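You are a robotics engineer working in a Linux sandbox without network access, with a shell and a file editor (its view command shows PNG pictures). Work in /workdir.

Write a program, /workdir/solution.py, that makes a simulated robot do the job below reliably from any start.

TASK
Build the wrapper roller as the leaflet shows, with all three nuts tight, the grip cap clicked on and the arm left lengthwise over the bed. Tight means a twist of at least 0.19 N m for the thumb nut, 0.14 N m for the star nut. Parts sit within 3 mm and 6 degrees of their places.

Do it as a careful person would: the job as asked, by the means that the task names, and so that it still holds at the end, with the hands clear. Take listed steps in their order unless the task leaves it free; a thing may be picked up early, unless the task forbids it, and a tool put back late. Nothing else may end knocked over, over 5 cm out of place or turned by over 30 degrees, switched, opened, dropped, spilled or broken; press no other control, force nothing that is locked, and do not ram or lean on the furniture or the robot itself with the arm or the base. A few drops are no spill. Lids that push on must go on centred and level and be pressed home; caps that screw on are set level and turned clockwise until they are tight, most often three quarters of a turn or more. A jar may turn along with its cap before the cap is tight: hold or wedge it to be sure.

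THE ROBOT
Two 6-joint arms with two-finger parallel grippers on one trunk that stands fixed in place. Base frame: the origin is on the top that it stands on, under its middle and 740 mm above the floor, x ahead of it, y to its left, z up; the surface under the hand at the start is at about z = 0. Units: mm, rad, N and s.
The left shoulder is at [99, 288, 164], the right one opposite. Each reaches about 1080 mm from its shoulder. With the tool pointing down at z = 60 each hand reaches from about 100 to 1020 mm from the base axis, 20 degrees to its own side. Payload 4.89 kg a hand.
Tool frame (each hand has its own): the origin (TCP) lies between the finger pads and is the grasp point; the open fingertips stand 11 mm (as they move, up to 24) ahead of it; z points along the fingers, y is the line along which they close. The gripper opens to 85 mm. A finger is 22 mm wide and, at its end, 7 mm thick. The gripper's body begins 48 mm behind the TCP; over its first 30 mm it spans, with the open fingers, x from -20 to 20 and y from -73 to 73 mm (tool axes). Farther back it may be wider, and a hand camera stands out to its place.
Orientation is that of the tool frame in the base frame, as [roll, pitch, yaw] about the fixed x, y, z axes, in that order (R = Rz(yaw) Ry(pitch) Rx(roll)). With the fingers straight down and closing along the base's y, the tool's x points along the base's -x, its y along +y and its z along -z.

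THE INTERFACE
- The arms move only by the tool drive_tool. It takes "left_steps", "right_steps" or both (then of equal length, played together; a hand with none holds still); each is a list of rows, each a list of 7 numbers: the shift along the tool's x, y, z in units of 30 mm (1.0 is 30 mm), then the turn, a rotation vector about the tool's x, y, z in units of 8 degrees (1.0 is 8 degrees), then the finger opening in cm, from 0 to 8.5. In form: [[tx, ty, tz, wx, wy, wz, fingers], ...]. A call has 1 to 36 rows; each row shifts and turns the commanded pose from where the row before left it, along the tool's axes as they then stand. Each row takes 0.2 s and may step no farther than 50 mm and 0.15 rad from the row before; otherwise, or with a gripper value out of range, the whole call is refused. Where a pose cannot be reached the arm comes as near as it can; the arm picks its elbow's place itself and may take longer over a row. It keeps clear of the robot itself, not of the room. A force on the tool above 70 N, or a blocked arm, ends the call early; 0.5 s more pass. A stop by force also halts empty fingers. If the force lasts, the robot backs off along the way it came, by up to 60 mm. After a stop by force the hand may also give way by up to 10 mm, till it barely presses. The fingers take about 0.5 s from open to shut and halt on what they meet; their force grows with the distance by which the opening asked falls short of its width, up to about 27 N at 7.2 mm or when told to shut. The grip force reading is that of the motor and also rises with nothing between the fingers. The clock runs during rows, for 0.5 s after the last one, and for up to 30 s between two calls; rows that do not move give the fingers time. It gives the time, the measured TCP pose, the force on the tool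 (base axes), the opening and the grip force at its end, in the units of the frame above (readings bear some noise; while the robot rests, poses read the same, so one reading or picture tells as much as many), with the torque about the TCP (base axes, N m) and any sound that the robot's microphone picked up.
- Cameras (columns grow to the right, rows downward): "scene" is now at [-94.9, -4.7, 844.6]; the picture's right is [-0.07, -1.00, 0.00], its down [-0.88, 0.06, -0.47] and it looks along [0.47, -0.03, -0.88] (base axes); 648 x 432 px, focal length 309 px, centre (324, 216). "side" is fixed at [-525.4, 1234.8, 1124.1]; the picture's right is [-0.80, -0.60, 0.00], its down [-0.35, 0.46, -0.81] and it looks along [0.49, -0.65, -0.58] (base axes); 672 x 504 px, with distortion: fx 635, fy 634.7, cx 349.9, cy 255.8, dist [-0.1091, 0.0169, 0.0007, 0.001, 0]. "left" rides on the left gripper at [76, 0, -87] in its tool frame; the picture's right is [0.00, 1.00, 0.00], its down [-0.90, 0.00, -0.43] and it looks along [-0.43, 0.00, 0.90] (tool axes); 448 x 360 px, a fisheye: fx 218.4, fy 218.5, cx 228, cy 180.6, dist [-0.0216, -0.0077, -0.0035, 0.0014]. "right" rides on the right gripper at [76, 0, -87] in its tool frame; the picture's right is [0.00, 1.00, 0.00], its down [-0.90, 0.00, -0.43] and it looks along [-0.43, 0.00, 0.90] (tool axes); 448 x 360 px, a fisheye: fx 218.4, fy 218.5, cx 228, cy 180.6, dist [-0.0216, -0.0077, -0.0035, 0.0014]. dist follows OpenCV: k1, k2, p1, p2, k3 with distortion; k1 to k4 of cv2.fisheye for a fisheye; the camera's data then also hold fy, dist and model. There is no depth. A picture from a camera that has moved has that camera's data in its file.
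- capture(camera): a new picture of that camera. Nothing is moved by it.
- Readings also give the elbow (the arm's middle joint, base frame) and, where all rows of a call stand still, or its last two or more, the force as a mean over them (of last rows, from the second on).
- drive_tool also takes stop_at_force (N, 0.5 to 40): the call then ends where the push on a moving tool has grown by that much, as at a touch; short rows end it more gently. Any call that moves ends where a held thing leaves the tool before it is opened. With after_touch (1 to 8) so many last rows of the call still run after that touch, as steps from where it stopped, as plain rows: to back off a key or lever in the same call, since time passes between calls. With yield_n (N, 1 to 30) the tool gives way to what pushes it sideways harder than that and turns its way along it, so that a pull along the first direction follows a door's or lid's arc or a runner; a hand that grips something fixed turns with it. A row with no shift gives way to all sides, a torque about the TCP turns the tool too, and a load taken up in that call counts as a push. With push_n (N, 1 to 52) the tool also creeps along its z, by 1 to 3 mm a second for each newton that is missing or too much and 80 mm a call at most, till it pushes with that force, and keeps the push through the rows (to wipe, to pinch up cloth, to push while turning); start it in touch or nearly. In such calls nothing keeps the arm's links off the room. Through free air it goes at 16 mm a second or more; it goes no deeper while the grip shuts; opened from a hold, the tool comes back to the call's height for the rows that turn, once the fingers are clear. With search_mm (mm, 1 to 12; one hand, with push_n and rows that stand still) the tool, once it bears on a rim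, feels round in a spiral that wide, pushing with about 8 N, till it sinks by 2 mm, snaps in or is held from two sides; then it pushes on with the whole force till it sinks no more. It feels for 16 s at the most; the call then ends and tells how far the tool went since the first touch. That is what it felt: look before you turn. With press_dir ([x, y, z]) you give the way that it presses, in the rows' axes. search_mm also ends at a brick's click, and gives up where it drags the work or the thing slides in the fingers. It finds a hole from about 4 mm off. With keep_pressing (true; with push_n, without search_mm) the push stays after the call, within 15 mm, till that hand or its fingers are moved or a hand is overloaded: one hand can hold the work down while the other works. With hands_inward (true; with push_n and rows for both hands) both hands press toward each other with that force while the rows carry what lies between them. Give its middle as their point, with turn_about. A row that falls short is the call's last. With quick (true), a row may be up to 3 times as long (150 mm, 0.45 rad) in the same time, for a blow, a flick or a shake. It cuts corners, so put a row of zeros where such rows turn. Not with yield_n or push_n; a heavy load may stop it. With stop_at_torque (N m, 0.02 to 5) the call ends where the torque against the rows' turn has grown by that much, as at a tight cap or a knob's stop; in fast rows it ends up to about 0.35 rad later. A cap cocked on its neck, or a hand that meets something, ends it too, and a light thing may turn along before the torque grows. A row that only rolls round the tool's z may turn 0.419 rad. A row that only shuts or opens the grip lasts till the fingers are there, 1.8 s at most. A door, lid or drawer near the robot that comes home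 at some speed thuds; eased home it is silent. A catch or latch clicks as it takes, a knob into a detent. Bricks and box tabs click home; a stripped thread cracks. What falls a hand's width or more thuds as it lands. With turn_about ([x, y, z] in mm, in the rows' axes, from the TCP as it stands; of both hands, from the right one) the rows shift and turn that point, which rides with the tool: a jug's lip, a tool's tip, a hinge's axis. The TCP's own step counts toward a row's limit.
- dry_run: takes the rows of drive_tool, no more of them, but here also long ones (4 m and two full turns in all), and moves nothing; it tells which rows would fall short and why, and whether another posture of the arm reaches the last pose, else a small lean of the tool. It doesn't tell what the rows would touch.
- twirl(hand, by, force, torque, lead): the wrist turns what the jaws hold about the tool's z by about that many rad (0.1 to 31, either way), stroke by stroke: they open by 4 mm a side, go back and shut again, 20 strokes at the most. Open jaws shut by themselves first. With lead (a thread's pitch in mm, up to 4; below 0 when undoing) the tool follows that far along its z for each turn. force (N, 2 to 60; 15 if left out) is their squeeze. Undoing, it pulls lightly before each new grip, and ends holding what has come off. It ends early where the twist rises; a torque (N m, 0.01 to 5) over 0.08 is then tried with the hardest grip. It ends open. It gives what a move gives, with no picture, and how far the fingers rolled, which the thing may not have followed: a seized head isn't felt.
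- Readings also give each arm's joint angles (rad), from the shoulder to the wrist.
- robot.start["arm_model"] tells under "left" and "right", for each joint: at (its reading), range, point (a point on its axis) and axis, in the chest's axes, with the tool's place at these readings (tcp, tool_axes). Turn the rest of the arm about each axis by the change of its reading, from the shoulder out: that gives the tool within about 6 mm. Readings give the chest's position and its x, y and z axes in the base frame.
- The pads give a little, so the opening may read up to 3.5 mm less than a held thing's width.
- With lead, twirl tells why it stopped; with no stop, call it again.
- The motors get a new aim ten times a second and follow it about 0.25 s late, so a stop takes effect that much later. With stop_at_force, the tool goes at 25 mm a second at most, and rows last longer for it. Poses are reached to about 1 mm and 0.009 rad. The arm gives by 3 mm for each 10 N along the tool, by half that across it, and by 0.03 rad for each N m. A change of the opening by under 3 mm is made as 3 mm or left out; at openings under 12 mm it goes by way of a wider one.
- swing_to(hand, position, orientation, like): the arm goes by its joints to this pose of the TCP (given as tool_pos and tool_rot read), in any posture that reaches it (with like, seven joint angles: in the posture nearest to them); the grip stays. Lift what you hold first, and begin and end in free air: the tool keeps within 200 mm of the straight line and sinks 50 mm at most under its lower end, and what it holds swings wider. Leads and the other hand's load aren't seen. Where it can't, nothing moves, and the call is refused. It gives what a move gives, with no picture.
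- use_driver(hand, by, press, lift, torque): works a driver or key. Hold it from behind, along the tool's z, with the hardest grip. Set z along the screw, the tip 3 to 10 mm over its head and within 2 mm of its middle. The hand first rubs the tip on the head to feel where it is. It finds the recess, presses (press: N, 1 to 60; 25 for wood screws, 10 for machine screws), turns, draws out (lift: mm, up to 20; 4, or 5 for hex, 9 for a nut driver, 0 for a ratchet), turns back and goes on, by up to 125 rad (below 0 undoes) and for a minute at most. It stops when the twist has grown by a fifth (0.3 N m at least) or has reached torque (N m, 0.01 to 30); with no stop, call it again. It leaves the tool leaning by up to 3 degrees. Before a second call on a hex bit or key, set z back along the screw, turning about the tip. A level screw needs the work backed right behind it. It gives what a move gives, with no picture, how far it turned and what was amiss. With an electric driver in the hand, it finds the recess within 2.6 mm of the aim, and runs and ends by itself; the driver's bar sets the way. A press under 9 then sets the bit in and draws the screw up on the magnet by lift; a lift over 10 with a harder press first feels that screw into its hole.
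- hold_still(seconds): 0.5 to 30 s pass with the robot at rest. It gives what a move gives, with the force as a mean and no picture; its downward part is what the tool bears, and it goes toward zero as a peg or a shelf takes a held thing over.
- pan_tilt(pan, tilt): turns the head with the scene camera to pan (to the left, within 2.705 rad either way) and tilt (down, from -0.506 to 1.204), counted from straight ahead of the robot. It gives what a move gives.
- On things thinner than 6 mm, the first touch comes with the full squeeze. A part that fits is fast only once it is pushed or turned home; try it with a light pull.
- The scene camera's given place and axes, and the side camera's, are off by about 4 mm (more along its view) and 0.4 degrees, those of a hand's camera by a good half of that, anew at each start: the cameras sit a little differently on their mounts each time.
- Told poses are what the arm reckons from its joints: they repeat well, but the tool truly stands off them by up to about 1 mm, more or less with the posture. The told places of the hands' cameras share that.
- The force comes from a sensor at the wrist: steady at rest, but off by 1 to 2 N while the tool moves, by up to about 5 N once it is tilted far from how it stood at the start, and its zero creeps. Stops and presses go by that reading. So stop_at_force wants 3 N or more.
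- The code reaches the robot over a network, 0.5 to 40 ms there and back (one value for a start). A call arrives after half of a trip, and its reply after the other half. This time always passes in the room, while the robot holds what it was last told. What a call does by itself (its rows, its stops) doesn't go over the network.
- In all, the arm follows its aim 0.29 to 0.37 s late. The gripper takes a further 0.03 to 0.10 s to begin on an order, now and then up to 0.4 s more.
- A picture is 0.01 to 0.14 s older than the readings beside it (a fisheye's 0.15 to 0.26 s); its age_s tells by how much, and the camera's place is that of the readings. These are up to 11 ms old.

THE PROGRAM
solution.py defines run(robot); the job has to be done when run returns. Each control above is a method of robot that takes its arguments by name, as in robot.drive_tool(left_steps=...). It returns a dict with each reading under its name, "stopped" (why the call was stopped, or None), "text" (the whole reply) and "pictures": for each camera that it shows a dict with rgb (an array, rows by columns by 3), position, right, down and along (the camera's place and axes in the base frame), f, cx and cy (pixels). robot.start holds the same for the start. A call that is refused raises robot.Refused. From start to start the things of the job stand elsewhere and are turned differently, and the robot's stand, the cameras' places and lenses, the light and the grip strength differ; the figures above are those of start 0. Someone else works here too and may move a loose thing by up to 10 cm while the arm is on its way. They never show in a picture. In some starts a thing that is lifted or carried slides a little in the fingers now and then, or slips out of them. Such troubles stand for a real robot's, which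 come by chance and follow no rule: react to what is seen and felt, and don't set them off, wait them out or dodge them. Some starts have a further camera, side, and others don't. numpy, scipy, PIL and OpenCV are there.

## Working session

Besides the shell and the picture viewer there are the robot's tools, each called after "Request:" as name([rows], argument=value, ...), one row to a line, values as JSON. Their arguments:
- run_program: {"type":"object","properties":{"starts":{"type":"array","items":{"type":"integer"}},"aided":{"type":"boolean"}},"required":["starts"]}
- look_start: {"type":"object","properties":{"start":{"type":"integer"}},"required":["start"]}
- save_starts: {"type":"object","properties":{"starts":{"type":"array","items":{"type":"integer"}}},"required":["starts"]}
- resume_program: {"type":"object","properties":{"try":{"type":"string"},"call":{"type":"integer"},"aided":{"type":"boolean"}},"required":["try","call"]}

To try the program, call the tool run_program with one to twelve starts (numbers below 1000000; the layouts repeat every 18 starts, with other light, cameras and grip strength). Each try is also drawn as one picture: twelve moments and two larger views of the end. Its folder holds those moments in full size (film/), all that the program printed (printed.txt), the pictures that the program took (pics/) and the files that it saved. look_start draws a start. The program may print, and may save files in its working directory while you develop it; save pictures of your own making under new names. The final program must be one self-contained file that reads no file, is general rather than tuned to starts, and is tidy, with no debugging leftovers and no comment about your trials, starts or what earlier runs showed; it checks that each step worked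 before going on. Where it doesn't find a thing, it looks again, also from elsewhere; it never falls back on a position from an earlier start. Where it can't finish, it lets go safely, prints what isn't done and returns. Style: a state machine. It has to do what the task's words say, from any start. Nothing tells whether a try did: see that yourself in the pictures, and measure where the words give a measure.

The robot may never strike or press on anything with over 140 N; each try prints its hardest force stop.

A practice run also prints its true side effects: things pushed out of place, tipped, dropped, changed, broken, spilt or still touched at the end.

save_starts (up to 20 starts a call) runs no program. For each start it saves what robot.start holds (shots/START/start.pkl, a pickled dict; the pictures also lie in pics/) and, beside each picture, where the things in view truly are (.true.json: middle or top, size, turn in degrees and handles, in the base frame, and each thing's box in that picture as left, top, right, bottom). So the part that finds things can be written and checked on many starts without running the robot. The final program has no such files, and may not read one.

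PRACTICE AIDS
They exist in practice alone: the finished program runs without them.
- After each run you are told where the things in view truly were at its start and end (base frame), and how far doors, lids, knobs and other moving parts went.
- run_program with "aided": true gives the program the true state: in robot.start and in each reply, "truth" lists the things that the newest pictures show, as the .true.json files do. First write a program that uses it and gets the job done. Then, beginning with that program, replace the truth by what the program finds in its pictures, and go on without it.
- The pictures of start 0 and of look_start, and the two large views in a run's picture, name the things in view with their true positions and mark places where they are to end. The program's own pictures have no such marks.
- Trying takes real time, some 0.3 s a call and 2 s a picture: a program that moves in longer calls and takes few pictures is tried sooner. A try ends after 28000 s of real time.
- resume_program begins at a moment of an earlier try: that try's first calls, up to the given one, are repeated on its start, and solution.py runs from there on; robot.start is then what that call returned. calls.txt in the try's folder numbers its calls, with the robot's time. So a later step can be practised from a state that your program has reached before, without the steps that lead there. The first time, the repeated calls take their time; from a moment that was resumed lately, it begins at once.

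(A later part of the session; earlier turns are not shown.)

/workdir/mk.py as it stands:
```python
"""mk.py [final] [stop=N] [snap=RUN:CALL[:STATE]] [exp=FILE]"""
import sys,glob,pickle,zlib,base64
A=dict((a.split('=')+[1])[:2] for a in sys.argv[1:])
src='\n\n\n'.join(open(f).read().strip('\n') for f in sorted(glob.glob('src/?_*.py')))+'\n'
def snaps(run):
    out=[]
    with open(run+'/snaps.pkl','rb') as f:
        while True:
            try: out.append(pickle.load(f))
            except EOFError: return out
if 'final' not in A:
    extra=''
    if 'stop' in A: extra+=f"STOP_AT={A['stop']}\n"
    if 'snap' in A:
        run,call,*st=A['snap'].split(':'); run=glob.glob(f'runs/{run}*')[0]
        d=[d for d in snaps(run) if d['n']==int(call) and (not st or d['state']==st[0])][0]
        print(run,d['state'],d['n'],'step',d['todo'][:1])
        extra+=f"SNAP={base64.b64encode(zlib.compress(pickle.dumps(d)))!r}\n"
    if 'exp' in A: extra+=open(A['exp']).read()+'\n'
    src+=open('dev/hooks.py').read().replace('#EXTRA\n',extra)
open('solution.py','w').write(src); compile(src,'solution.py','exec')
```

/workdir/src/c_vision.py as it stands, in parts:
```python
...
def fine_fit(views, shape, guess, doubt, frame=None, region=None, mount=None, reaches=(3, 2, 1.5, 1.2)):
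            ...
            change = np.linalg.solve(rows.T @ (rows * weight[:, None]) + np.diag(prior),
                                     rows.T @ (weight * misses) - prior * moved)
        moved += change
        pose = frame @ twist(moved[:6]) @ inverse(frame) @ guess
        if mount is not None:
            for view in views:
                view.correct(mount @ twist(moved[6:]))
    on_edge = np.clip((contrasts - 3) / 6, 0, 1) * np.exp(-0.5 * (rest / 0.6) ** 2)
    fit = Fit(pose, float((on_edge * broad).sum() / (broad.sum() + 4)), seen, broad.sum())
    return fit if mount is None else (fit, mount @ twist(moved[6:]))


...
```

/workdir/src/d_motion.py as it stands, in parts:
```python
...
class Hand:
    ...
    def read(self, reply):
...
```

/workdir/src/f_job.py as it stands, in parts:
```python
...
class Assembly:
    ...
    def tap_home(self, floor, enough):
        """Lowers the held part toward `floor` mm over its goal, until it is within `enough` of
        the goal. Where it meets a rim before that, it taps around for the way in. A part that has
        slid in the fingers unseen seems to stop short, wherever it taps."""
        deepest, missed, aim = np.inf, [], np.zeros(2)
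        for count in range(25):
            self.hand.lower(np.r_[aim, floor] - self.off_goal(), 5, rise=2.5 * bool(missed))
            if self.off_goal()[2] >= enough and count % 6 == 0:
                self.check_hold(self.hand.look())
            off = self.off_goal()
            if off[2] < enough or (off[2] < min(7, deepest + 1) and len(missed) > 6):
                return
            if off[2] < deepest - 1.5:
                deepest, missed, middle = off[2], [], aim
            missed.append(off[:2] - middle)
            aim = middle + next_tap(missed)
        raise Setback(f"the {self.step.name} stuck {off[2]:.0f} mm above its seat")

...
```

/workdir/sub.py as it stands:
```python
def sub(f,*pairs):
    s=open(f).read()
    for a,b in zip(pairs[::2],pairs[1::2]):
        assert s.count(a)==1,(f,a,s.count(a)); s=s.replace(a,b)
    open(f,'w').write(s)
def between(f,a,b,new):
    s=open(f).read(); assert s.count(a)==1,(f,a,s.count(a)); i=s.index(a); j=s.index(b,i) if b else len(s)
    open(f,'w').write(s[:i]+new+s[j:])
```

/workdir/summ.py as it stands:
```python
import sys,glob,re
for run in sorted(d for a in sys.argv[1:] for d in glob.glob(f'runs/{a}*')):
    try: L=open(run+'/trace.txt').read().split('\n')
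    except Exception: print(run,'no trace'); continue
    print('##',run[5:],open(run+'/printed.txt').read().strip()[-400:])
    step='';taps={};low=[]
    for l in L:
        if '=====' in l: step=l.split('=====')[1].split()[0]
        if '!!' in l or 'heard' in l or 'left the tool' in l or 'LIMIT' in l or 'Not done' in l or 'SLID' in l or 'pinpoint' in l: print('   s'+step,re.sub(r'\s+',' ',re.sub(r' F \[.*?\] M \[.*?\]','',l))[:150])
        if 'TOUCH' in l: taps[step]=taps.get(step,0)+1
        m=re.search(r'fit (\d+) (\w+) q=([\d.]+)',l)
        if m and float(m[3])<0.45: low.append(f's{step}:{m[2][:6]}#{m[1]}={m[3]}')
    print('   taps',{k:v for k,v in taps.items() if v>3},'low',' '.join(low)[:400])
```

```bash
cd /workdir && grep -A30 "===== 14" runs/029_start21/trace.txt | cut -c1-170 | sed -n 11,20p;  grep -A30 "===== 14" runs/029_start19/trace.txt | cut -c1-170 | sed -n 11,30p | grep -v " fit "; python3 mk.py snap=029_start21:119:FIND exp=dev/x.py
```

```text
443  1054    r drive 8  [240.2, 396.5, 87.0] F [-0.17, -0.31, -1.21] M [0.06, 0.0, 0.0] w 23.7  
443  1054 CARRY
445  1064 INSERT
446  1064    fit 101 check_hold q=0.74 seen=0.63 d= [ 0.01 -0.13 -0.   -0.   -0.   -0.  ] at [ 398.93 -200.29  157.2 ] 12.2
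446  1064    fit 102 locate q=0.66 seen=0.45 d= [ 0.23  0.45 -0.    0.    0.    1.39] at [407.44  91.52  17.73] -91.4
447  1066    r drive 6  [400.2, -198.6, 157.1] F [0.39, -0.32, -0.07] M [0.06, 0.03, 0.0] w 23.7  
448  1068    r drive 11 {'force': 5} [400.1, -199.1, 150.8] F [-0.2, -1.1, -0.9] M [0.06, -0.03, -0.02] w 23.7 row 8: TOUCH 
449  1070    r drive 10 {'force': 5} [400.7, -198.6, 151.6] F [-1.3, -1.2, -0.3] M [0.04, -0.16, -0.01] w 23.7 row 7: TOUCH 
450  1072    r drive 10 {'force': 5} [399.9, -198.8, 151.3] F [0.4, -0.6, -0.7] M [-0.05, 0.05, -0.01] w 23.7 row 7: TOUCH 
451  1074    r drive 10 {'force': 5} [398.7, -197.4, 152.0] F [-0.2, -0.1, 0.1] M [0.04, -0.03, 0.01] w 23.7 row 7: TOUCH 
519  1193    r drive 8  [142.7, 198.6, 87.7] F [-0.8, 0.08, -0.85] M [0.0, -0.1, 0.01] w 23.8  
519  1193 CARRY
521  1202 INSERT
523  1204    r drive 6  [387.5, -255.9, 157.9] F [-0.15, -0.01, -0.42] M [0.01, -0.09, 0.0] w 23.8  
524  1206    r drive 11 {'force': 5} [387.4, -255.3, 151.9] F [-0.8, 0.6, -0.6] M [0.02, -0.09, 0.01] w 23.8 row 8: TOUCH 
525  1208    r drive 10 {'force': 5} [388.5, -255.4, 152.5] F [-1.2, 0.5, -0.4] M [0.02, -0.07, 0.02] w 23.8 row 7: TOUCH 
526  1210    r drive 10 {'force': 5} [387.6, -256.4, 152.7] F [-0.5, 0.4, -0.7] M [0.03, -0.09, 0.02] w 23.8 row 7: TOUCH 
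527  1212    r drive 10 {'force': 5} [386.8, -256.0, 152.6] F [-0.4, 0.3, -0.1] M [-0.01, -0.12, 0.02] w 23.8 row 7: TOUCH 
528  1215    r drive 10 {'force': 5} [387.6, -255.6, 147.2] F [-0.57, 0.45, -0.28] M [-0.04, -0.06, 0.02] w 23.8  
528  1215 PRESS
529  1216    r drive 3  [387.6, -255.6, 147.2] F [-0.45, 0.09, -0.32] M [-0.01, -0.04, 0.03] w 32.0  
530  1218    r drive 5  [387.4, -255.3, 163.3] F [-0.79, 0.02, -0.41] M [-0.02, -0.15, -0.02] w 32.0  
531  1219    r drive 3  [387.5, -255.3, 163.3] F [-0.79, -0.03, -0.43] M [-0.01, -0.06, -0.02] w 0.0  
532  1223    r drive 20 {'force': 25} [388.7, -255.7, 155.2] F [-1.1, 0.3, 1.3] M [-0.03, -0.02, 0.01] w 0.0 row 14: TOUCH {'heard': 'snap'}
532  1223 VERIFY
533  1224    r drive 3  [387.6, -255.2, 155.4] F [-0.85, 0.11, 0.54] M [0.08, -0.12, -0.01] w 7.9  
534  1226    r drive 7  [387.1, -255.3, 214.5] F [-0.91, 0.08, -0.72] M [0.02, -0.12, -0.01] w 7.9  
runs/029_start21 FIND 119 step [2]
```

Request:
resume_program(try="029_start21", call=119, aided=true)

```text
start 21: the program ran to its end; ended at 212 s after 10 calls; force stops 0; side effects: sr nut0 is still touched; picture: runs/030_start21/film.png
truly, at the start (base frame, mm): roller bed middle [402.0, -65.0, 30.0], turned -93.0 degrees; swing arm middle [254.0, -30.0, 61.0], turned -91.0 degrees; brass collar middle [189.0, 295.0, 4.0], turned 80.0 degrees; brass collar middle [523.0, 245.0, 4.0], turned 6.0 degrees; brass collar middle [464.0, 196.0, 4.0], turned -76.0 degrees; bearing block middle [358.0, 198.0, 13.0], turned -156.0 degrees; bearing cover middle [317.0, 245.0, 5.0], turned -72.0 degrees; bearing block middle [396.0, 272.0, 13.0], turned 62.0 degrees; bearing cover middle [129.0, 210.0, 5.0], turned 114.0 degrees; dough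 wiper middle [304.0, -468.0, 13.0], turned 114.0 degrees; steel drum middle [489.0, -396.0, 27.0], turned -17.0 degrees; wooden grip middle [500.0, 305.0, 38.0], turned 39.0 degrees; thumb nut middle [327.0, -298.0, 8.0], turned 20.0 degrees; thumb nut middle [321.0, -357.0, 8.0], turned 107.0 degrees; star nut middle [371.0, -440.0, 9.0], turned 89.0 degrees; grip cap middle [241.0, 397.0, 8.0], turned 179.0 degrees
truly, at the end (base frame, mm): roller bed middle [402.0, -65.0, 30.0], turned -93.0 degrees; swing arm middle [405.0, -56.0, 68.0], turned -93.0 degrees; brass collar middle [189.0, 295.0, 4.0], turned 80.0 degrees; brass collar middle [523.0, 245.0, 4.0], turned 6.0 degrees; brass collar middle [410.0, 90.0, 14.0], turned -99.0 degrees; bearing block middle [358.0, 198.0, 13.0], turned -156.0 degrees; bearing cover middle [317.0, 245.0, 5.0], turned -72.0 degrees; bearing block middle [396.0, 272.0, 13.0], turned 62.0 degrees; bearing cover middle [129.0, 210.0, 5.0], turned 114.0 degrees; dough wiper middle [304.0, -468.0, 13.0], turned 114.0 degrees; steel drum middle [489.0, -396.0, 27.0], turned -17.0 degrees; wooden grip middle [500.0, 305.0, 38.0], turned 39.0 degrees; thumb nut middle [327.0, -298.0, 8.0], turned 20.0 degrees; thumb nut middle [321.0, -357.0, 8.0], turned 107.0 degrees; star nut middle [371.0, -440.0, 9.0], turned 89.0 degrees; grip cap middle [241.0, 397.0, 8.0], turned 179.0 degrees
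Traceback (most recent call last):
  File "solution.py", line 2093, in f
    try: nxt=inner(job)
             ~~~~~^^^^^
  File "solution.py", line 1737, in pick
    self.check_hold(hand.look(), slides=())
    ~~~~~~~~~~~~~~~^^^^^^^^^^^^^^^^^^^^^^^^
  File "solution.py", line 2059, in check_hold
    before=job.held; _ch(job,view,**k); d=(job.hand.pose@job.held-job.hand.pose@before)[:3,3]
                     ~~~^^^^^^^^^^^^^^
  File "solution.py", line 1782, in check_hold
    for slide in slides * (fit.seen > 0.5):
                 ~~~~~~~^~~~~~~~~~~~~~~~~~
TypeError: can't multiply sequence by non-int of type 'numpy.bool'
calls 129 time 211.6 todo 1
```

```bash
cd /workdir && python3 - <<'E'
exec(open('sub.py').read())
sub('src/c_vision.py','(broad.sum() + 4)), seen, broad.sum())','(broad.sum() + 4)), float(seen), broad.sum())')
sub('src/f_job.py','if off[2] < enough or (off[2] < min(7, deepest + 1) and len(missed) > 6):','if off[2] < enough or (floor < 0 and off[2] < min(7, deepest + 1) and len(missed) > 6):')
E
python3 mk.py snap=029_start21:119:FIND exp=dev/x.py
```

```text
runs/029_start21 FIND 119 step [2]
```

Request:
resume_program(try="029_start21", call=119, aided=true)

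```text
start 21: the program ran to its end; ended at 959 s after 508 calls; force stops 0; side effects: fb rack was pushed out of place; picture: runs/031_start21/film.png
truly, at the start (base frame, mm): roller bed middle [402.0, -65.0, 30.0], turned -93.0 degrees; swing arm middle [254.0, -30.0, 61.0], turned -91.0 degrees; brass collar middle [189.0, 295.0, 4.0], turned 80.0 degrees; brass collar middle [523.0, 245.0, 4.0], turned 6.0 degrees; brass collar middle [464.0, 196.0, 4.0], turned -76.0 degrees; bearing block middle [358.0, 198.0, 13.0], turned -156.0 degrees; bearing cover middle [317.0, 245.0, 5.0], turned -72.0 degrees; bearing block middle [396.0, 272.0, 13.0], turned 62.0 degrees; bearing cover middle [129.0, 210.0, 5.0], turned 114.0 degrees; dough wiper middle [304.0, -468.0, 13.0], turned 114.0 degrees; steel drum middle [489.0, -396.0, 27.0], turned -17.0 degrees; wooden grip middle [500.0, 305.0, 38.0], turned 39.0 degrees; thumb nut middle [327.0, -298.0, 8.0], turned 20.0 degrees; thumb nut middle [321.0, -357.0, 8.0], turned 107.0 degrees; star nut middle [371.0, -440.0, 9.0], turned 89.0 degrees; grip cap middle [241.0, 397.0, 8.0], turned 179.0 degrees
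truly, at the end (base frame, mm): roller bed middle [402.0, -65.0, 30.0], turned -93.0 degrees; swing arm middle [405.0, -56.0, 68.0], turned -93.0 degrees; brass collar middle [191.0, 295.0, 4.0], turned 83.0 degrees; brass collar middle [523.0, 245.0, 4.0], turned 6.0 degrees; brass collar middle [410.0, 90.0, 14.0], turned -99.0 degrees; bearing block middle [235.0, 92.0, 13.0], turned -86.0 degrees; bearing cover middle [317.0, 245.0, 5.0], turned -72.0 degrees; bearing block middle [396.0, 272.0, 13.0], turned 62.0 degrees; bearing cover middle [129.0, 210.0, 5.0], turned 114.0 degrees; dough wiper middle [304.0, -468.0, 13.0], turned 114.0 degrees; steel drum middle [489.0, -396.0, 27.0], turned -17.0 degrees; wooden grip middle [469.0, 466.0, 38.0], turned 88.0 degrees; thumb nut middle [225.0, -240.0, 8.0], turned 127.0 degrees; thumb nut middle [321.0, -357.0, 8.0], turned 107.0 degrees; star nut middle [203.0, -146.0, 9.0], turned -109.0 degrees; grip cap middle [395.0, 391.0, 8.0], turned -71.0 degrees
thumb nut 70 60 at [ 230. -135.] calls 139 161 setbacks 1 CARRY [(array([ 226., -239.,    7.]), array([-0.05, -0.07,  1.  ]), [([226.0, -239.0, 8.0], [27.0, 27.0, 15.0], 129.0)])]
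star nut 70 60 at [ 230. -135.] calls 181 287 setbacks 2 CARRY [(array([ 266., -312.,   10.]), array([ 0.  , -0.11, -0.99]), [])]
no drop pose
cap 70 60 at [245. 390.] calls 308 434 setbacks 2 CARRY [(array([240., 393.,   7.]), array([-0.01,  0.02, -1.  ]), [([240.0, 393.0, 8.0], [24.0, 24.0, 15.0], -179.0)])]
no drop pose
collar 70 30 at [230. 315.] calls 456 497 setbacks 1 CARRY [(array([191., 295.,   4.]), array([ 0.06, -0.  ,  1.  ]), [([191.0, 295.0, 4.0], [32.0, 32.0, 8.0], 83.0)])]
bearing block 60 40 at [245. 135.] calls 521 558 setbacks 1 CARRY [(array([229.,  97.,   8.]), array([ 1.  , -0.02,  0.05]), [([229.0, 97.0, 7.0], [14.0, 22.0, 27.0], 17.0)])]
grip 40 40 at [470. 465.] calls 577 627 setbacks 9 STOP [(array([434., 436.,  15.]), array([ 1.  , -0.  ,  0.02]), [([434.0, 436.0, 15.0], [32.0, 32.0, 75.0], 140.0)])]
calls 627 time 958.7 todo 1
```

```bash
cd /workdir && python3 summ.py 031 | cut -c1-220 | head -150
```

```text
## 031_start21 [32.0, 32.0, 8.0], 83.0)])]
bearing block 60 40 at [245. 135.] calls 521 558 setbacks 1 CARRY [(array([229.,  97.,   8.]), array([ 1.  , -0.02,  0.05]), [([229.0, 97.0, 7.0], [14.0, 22.0, 27.0], 17.0)])]
grip 40 40 at [470. 465.] calls 577 627 setbacks 9 STOP [(array([434., 436.,  15.]), array([ 1.  , -0.  ,  0.02]), [([434.0, 436.0, 15.0], [32.0, 32.0, 75.0], 140.0)])]
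calls 627 time 958.7 todo 1
   s10 152 246 pinpoint 3 12 ('thumb nut', array([ 226.37, -239.35, 6.58]), array([-0.05, -0.07, 1. ]))
   s3 194 321 pinpoint 3 12 ('star nut', array([ 265.66, -311.61, 10.03]), array([ 0. , -0.11, -0.99]))
   s3 202 335 SLID [-0.83 0.95 0. ]
   s3 214 356 !! Setback the star nut is no longer where it was
   s3 226 374 pinpoint 3 4 None
   s3 275 448 pinpoint 3 11 ('star nut', array([ 203.01, -146.04, 8.43]), array([0.03, 0. , 1. ]))
   s14 348 548 pinpoint 2 6 ('cap', array([239.65, 393.42, 6.64]), array([-0.01, 0.02, -1. ]))
   s14 354 556 !! Setback the fingers met something on the way to the cap
   s14 392 577 pinpoint 2 6 ('cap', array([239.8 , 393.49, 6.99]), array([-0.01, 0.03, -1. ]))
   s14 416 619 SLID [-1.21 -2.69 -0. ]
   s2 482 722 pinpoint 3 8 ('collar', array([191.46, 295.08, 4.34]), array([ 0.06, -0. , 1. ]))
   s4 533 822 pinpoint 3 11 ('bearing block', array([228.97, 97.14, 7.64]), array([ 1. , -0.02, 0.05]))
   s13 590 909 pinpoint 3 11 ('grip', array([433.75, 435.99, 15.34]), array([ 1. , -0. , 0.02]))
   s13 606 940 !! Setback the left arm did not get there (stopped in row 7 (left hand): the arm was blocked (hand on something outside); the commanded pose i
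   s13 609 942 !! Setback the left arm did not get there (stopped in row 4 (left hand): the arm was blocked (hand on something outside); the commanded pose i
   s13 612 946 !! Setback the left arm did not get there (stopped in row 3 (left hand): the arm was blocked (hand on something outside); the commanded pose i
   s13 615 949 !! Setback the left arm did not get there (stopped in row 4 (left hand): the arm was blocked (hand on something outside); the commanded pose i
   s13 618 952 !! Setback the left arm did not get there (stopped in row 4 (left hand): the arm was blocked (hand on something outside); the commanded pose i
   s13 621 954 !! Setback the left arm did not get there (stopped in row 2 (left hand): the arm was blocked (hand on something outside); the commanded pose i
   s13 624 956 !! Setback the left arm did not get there (stopped in row 2 (left hand): the arm was blocked (hand on something outside); the commanded pose i
   s13 627 959 !! Setback the left arm did not get there (stopped in row 2 (left hand): the arm was blocked (hand on something outside); the commanded pose i
   taps {'14': 4} low s3:pick#9=0.41 s3:check_#10=0.32 s4:check_#34=0.34
```

```bash
cd /workdir && wc -l src/* && cat src/a_head.py src/b_shapes.py
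```

```text
   84 src/a_head.py
  262 src/b_shapes.py
  518 src/c_vision.py
  302 src/d_motion.py
  280 src/e_plan.py
  543 src/f_job.py
 1989 total
"""Builds the wrapper roller with a two-armed robot.

The program is a state machine (class Assembly). It surveys the table with the hand cameras,
calibrates them on the swing arm, and then takes each part through FIND, PICK, CARRY, INSERT,
FASTEN and VERIFY, in the order of the leaflet. Things are located by laying the edges of
measured models on the pictures. Units: mm, rad, N. A pose is a 4 x 4 matrix in the base frame.
"""
import copy
import enum
import functools
import itertools
import math
from dataclasses import dataclass, field

import cv2
import numpy as np
from scipy.ndimage import gaussian_filter1d
from scipy.spatial.distance import cdist
from scipy.spatial.transform import Rotation

DEG = math.pi / 180
SIDES = ("left", "right")


class Setback(Exception):
    """Something did not go as planned."""


# ---------------------------------------------------------------------------------------------
# Poses
# ---------------------------------------------------------------------------------------------

def shift(x=0.0, y=0.0, z=0.0):
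    pose = np.eye(4)
    pose[:3, 3] = x, y, z
    return pose


def turn(x=0.0, y=0.0, z=0.0):
    pose = np.eye(4)
    pose[:3, :3] = cv2.Rodrigues(np.array([x, y, z], float))[0]
    return pose


def place(x, y, z=0.0, yaw=0.0):
    return shift(x, y, z) @ turn(z=yaw)


def inverse(pose):
    back = np.eye(4)
    back[:3, :3] = pose[:3, :3].T
    back[:3, 3] = -pose[:3, 3] @ pose[:3, :3]
    return back


def apply(pose, points):
    return np.asarray(points, float) @ pose[:3, :3].T + pose[:3, 3]


def raised(pose, height):
    return shift(z=height) @ pose


def rotation_of(pose):
    return Rotation.from_matrix(pose[:3, :3]).as_rotvec()


def yaw_of(pose):
    return math.atan2(pose[1, 0], pose[0, 0])


def tilt_of(pose):
    return math.acos(np.clip(pose[2, 2], -1, 1))


def wrap(angle):
    return (angle + math.pi) % (2 * math.pi) - math.pi


def apart(a, b):
    """Distance between two poses, seen from above."""
    return float(np.hypot(*(a[:2, 3] - b[:2, 3])))


# ---------------------------------------------------------------------------------------------
# Shapes
# ---------------------------------------------------------------------------------------------

def spread(low, high, step):
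    count = max(2, int((high - low) / step))
    return low + (high - low) * (np.arange(count) + 0.5) / count


class Box:
    """A box along the axes of its frame."""

    def __init__(self, xs, ys, zs):
        self.low, self.high = np.sort(np.array([xs, ys, zs], float), axis=1).T

    def edges(self, eye, step):
        for a in range(3):
            b, c = (a + 1) % 3, (a + 2) % 3
            along = spread(self.low[a], self.high[a], step)
            for side_b, side_c in itertools.product((self.low, self.high), repeat=2):
                points = np.empty((len(along), 3))
                points[:, a], points[:, b], points[:, c] = along, side_b[b], side_c[c]
                yield points, np.tile(np.eye(3)[a], (len(along), 1))

    def hides(self, points, eye):
        way = eye - points + 1e-9
        a, b = (self.low + 0.02 - points) / way, (self.high - 0.02 - points) / way
        enter, leave = np.minimum(a, b).max(1), np.maximum(a, b).min(1)
        return (enter < leave) & (leave > 0) & (enter < 1)

    def distance(self, points):
        out = np.maximum(self.low - points, points - self.high)
        return np.linalg.norm(np.maximum(out, 0), axis=1) + np.minimum(out.max(1), 0)


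class Cylinder:
    """A cylinder along the z axis of its frame, with or without a bore."""

    def __init__(self, radius, zs, at=(0, 0), bore=0.0):
        self.radius, (self.low, self.high), self.bore = radius, zs, bore
        self.at = np.array(at, float)

    def ring(self, radius, z, step):
        a = np.linspace(0, 2 * math.pi, max(16, int(2 * math.pi * radius / step)), endpoint=False)
        points = np.c_[self.at + radius * np.c_[np.cos(a), np.sin(a)], np.full(len(a), z)]
        return points, np.c_[-np.sin(a), np.cos(a), 0 * a]

    def mouth(self, eye, step):
        return self.ring(self.bore, self.high if eye[2] > self.low else self.low, step)

    def edges(self, eye, step):
        yield self.ring(self.radius, self.low, step)
        yield self.ring(self.radius, self.high, step)
        if self.bore:
            yield self.mouth(eye, step)
        to_eye = eye[:2] - self.at
        heading = math.atan2(to_eye[1], to_eye[0])
        half = math.acos(min(1.0, self.radius / (np.hypot(*to_eye) + 1e-9)))
        z = spread(self.low, self.high, step)
        for a in (heading - half, heading + half):
            foot = self.at + self.radius * np.array([math.cos(a), math.sin(a)])
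            yield np.c_[np.tile(foot, (len(z), 1)), z], np.tile([0.0, 0.0, 1.0], (len(z), 1))

    def hides(self, points, eye):
        way, out = eye - points + 1e-9, points[:, :2] - self.at
        a, b = (way[:, :2] ** 2).sum(1), (out * way[:, :2]).sum(1)
        room = b * b - a * ((out ** 2).sum(1) - (self.radius - 0.02) ** 2)
        root = np.sqrt(np.maximum(room, 0))
        low, high = [(z - points[:, 2]) / way[:, 2] for z in (self.low + 0.02, self.high - 0.02)]
        enter = np.maximum((-b - root) / a, np.minimum(low, high))
        leave = np.minimum((-b + root) / a, np.maximum(low, high))
        return (room > 0) & (enter < leave) & (leave > 0) & (enter < 1)

    def distance(self, points):
        out = np.c_[np.linalg.norm(points[:, :2] - self.at, axis=1) - self.radius,
                    np.maximum(self.low - points[:, 2], points[:, 2] - self.high)]
        return np.linalg.norm(np.maximum(out, 0), axis=1) + np.minimum(out.max(1), 0)


class Hole(Cylinder):
    """A hole through another solid: only its mouth shows."""

    def __init__(self, radius, zs, at=(0, 0)):
        super().__init__(0.0, zs, at, bore=radius)

    def edges(self, eye, step):
        yield self.mouth(eye, step)

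    def hides(self, points, eye):
        return np.zeros(len(points), bool)


class Star(Cylinder):
    """A cylinder with six lobes, one of them on the x axis."""

    def __init__(self, radius, zs, lobe, bore):
        super().__init__(radius - lobe, zs, bore=bore)
        self.lobe = lobe

    def edges(self, eye, step):
        a = np.linspace(0, 2 * math.pi, max(36, int(7 * self.radius / step)), endpoint=False)
        rim = (self.radius + self.lobe * (1 + np.cos(6 * a))) * np.exp(1j * a)
        way = np.roll(rim, -1) - np.roll(rim, 1)
        way /= abs(way)
        z = self.high if eye[2] > self.low else self.low
        yield np.c_[rim.real, rim.imag, np.full(len(a), z)], np.c_[way.real, way.imag, 0 * a]
        yield self.mouth(eye, step)

    def distance(self, points):
        return super().distance(points) - self.lobe


class Balls:
    """Balls, as rows of x, y, z and radius; only to keep clear of."""

    def __init__(self, balls):
        self.balls = balls

    def distance(self, points):
        return (cdist(points, self.balls[:, :3]) - self.balls[:, 3]).min(1)


class Shape:
    """A rigid group of solids, kept as pairs of a frame and the solids that lie in it."""

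    def __init__(self, *solids, groups=()):
        self.groups = ([(np.eye(4), solids)] if solids else []) + list(groups)

    def __add__(self, other):
        return Shape(groups=self.groups + other.groups)

    def at(self, pose):
        return Shape(groups=[(pose @ frame, solids) for frame, solids in self.groups])

    def hides(self, points, eye):
        hidden = np.zeros(len(points), bool)
        for frame, solids in self.groups:
            back = inverse(frame)
            local, local_eye = apply(back, points), apply(back, eye)
            for solid in solids:
                hidden |= solid.hides(local, local_eye)
        return hidden

    def distance(self, points):
        nearest = np.full(len(points), np.inf)
        for frame, solids in self.groups:
            local = apply(inverse(frame), points)
            for solid in solids:
                nearest = np.minimum(nearest, solid.distance(local))
        return nearest

    def edges(self, eye, step):
        """Points on all edges, their directions, and the number of the edge of each."""
        points, ways = [], []
        for frame, solids in self.groups:
            local_eye = apply(inverse(frame), eye)
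            for solid in solids:
                for on, way in solid.edges(local_eye, step):
                    points.append(apply(frame, on))
                    ways.append(way @ frame[:3, :3].T)
        numbers = np.repeat(np.arange(len(points)), [len(on) for on in points])
        return np.vstack(points), np.vstack(ways), numbers

    def points(self, step=8.0):
        """Points all over the outside, as seen from above and from below."""
        return np.vstack([self.edges(np.array(eye), step)[0] for eye in ([1e3, 0, 1e3], [0, 1e3, -1e3])])


# ---------------------------------------------------------------------------------------------
# The parts. An upright part has its origin in the middle of its foot. The swing arm has its
# origin under the hub, x toward the handle post and y toward the rear bar. The bed has its
# origin on the table under the pivot stud, and x along its length.
# ---------------------------------------------------------------------------------------------

BED_TOP, BED_LENGTH, BED_WIDTH = 10.0, 380.0, 150.0
PIVOT_INSET, PIVOT_SHOULDER, PIVOT_TOP = 35.0, 48.3, 61.0
FORKS, FORK_TOP, POCKET_FLOOR = (52.1, 238.1), 29.5, 3.0
PIN_Y, STUD_TOP = 22.0, 48.7
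MIDDLE, BAR_Y, BAR_TOP, WIPER_PIN_TOP = 145.1, 31.0, 13.0, 26.4
POST, BOSS_TOP, HANDLE_FOOT, POST_SHOULDER, POST_TOP = 290.1, 12.5, 14.0, 97.4, 107.0
HUB_TOP = 21.5


def swing_arm():
    solids = [Cylinder(14.8, (0, HUB_TOP), bore=6.6),
              Box((12, FORKS[0] - 9), (-9, 9), (0, 6)),
              Box((FORKS[1] + 9, POST - 13), (-9, 9), (0, 6)),
              Box((FORKS[0] + 7.4, FORKS[1] - 7.4), (BAR_Y - 6.7, BAR_Y + 6.9), (0, BAR_TOP)),
              Cylinder(16.9, (0, BOSS_TOP), (POST, 0)),
              Cylinder(6, (BOSS_TOP - 2, POST_SHOULDER), (POST, 0)),
              Cylinder(3, (POST_SHOULDER - 2, POST_TOP), (POST, 0))]
    for x, side in itertools.product(FORKS, (-1, 1)):
        solids += [Box((x - 7, x + 7), (11.7 * side, 31.7 * side), (0, FORK_TOP)),
                   Box((x + 7.3 * side, x + 10.3 * side), (-16, 16), (0, 6)),
                   Cylinder(2.6, (FORK_TOP - 2, STUD_TOP if side > 0 else 37.5), (x, PIN_Y * side))]
    solids += [Cylinder(2.9, (BAR_TOP - 2, WIPER_PIN_TOP), (MIDDLE + x, BAR_Y)) for x in (-40, 40)]
    return Shape(*solids)


UP, SIDE, EDGE, OVER = (0, 0, 1), (1, 0, 0), (0, 1, 0), (0, 0, -1)    # directions in a part
ASKEW = (0.66, 0, 0.75)            # of a nut that lies on the rims of its hub and its wheel


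@dataclass(eq=False)
class Kind:
    """A kind of part: what it looks like and how it may lie."""
    name: str
    shape: Shape
    colour: str
    fold: int                      # it looks alike this many times in a turn about z; 0 if round
    flips: bool = False            # whether it looks alike upside down
    ups: tuple = (UP,)             # which of its directions may point up after a fall
    stand: Box = None              # what it lies on at first
    hull: np.ndarray = field(init=False)

    def __post_init__(self):
        self.hull = self.shape.points()

    def middle(self):
        return (self.hull.min(0) + self.hull.max(0)) / 2

    def rest(self, up=UP):
        """Its pose on the table when one of its directions points up."""
        axis = np.cross(up, UP) if any(up[:2]) else np.array(EDGE)
        pose = turn(*math.acos(up[2]) * axis / np.linalg.norm(axis))
        return raised(pose, -apply(pose, self.hull)[:, 2].min())

    def first_rest(self):
        return shift(z=-self.stand.low[2]) if self.stand else self.rest()

    def spun(self, *turns):
        """A turn about its middle."""
        return shift(*self.middle()) @ turn(*turns) @ shift(*-self.middle())

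    def likenesses(self):
        """The turns about its z axis after which it looks alike."""
        return [turn(z=yaw * DEG) for yaw in np.arange(0, 360, 360 / (self.fold or 24))]


PLATE = Shape(Box((-PIVOT_INSET, BED_LENGTH - PIVOT_INSET), (-BED_WIDTH / 2, BED_WIDTH / 2),
                  (0, BED_TOP)))
PIVOT = Shape(Cylinder(5.9, (BED_TOP - 2, PIVOT_SHOULDER)), Cylinder(3.8, (46, PIVOT_TOP)))
LEAFLET = Shape(Box((0, 2), (-210, 210), (0, 303))).at(turn(y=30 * DEG))
KINDS = {kind.name: kind for kind in (
    Kind("swing arm", swing_arm(), "red", 1, stand=Box((40, 247), (-41, 41), (-12, 0))),
    Kind("collar", Shape(Cylinder(15.7, (0, 8), bore=6.5)), "yellow", 0, True, (UP, SIDE)),
    Kind("star nut", Shape(Star(14.7, (7, 17), 1.2, 4.1), Cylinder(7, (0, 8), bore=4.1)),
         "dark", 6, False, (UP, SIDE, OVER, ASKEW)),
    Kind("bearing block", Shape(Box((-7, 7), (-11, -6.5), (0, 26.5)), Box((-7, 7), (6.5, 11), (0, 26.5)),
                                Box((-7, 7), (-6.5, 6.5), (0, 4.6))), "green", 2, False, (UP, SIDE, EDGE, OVER)),
    Kind("wiper", Shape(Box((-64.8, 64.8), (-7, 7), (0, 26)), *[Hole(3.6, (0, 26), (x, 0)) for x in (-40, 40)]),
         "blue", 2, True, (UP, EDGE)),
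    Kind("drum", Shape(Cylinder(19.2, (-79.6, 79.6)), Cylinder(4.5, (-99, 99))).at(turn(y=90 * DEG)),
         "grey", 2, stand=Box((-61, 61), (-25, 25), (-27.3, -11))),
    Kind("cover", Shape(Box((-7.7, 7.7), (-32, 32), (0, 10)), *[Hole(3.4, (0, 10), (0, y)) for y in (-PIN_Y, PIN_Y)]),
         "dark", 2, True, (UP, SIDE)),
    Kind("thumb nut", Shape(Cylinder(12.8, (6, 15), bore=3.1), Cylinder(6, (0, 7), bore=3.1)),
         "grey", 0, False, (UP, SIDE, OVER, ASKEW)),
    Kind("grip", Shape(Cylinder(15.8, (0, 75), bore=6.5)), "brown", 0, True, (UP, SIDE)),
    Kind("cap", Shape(Cylinder(11.9, (0, 11.6)), Hole(3.2, (0, 0))), "red", 0, False, (UP, SIDE, OVER)),
)}
ARM = KINDS["swing arm"]
```

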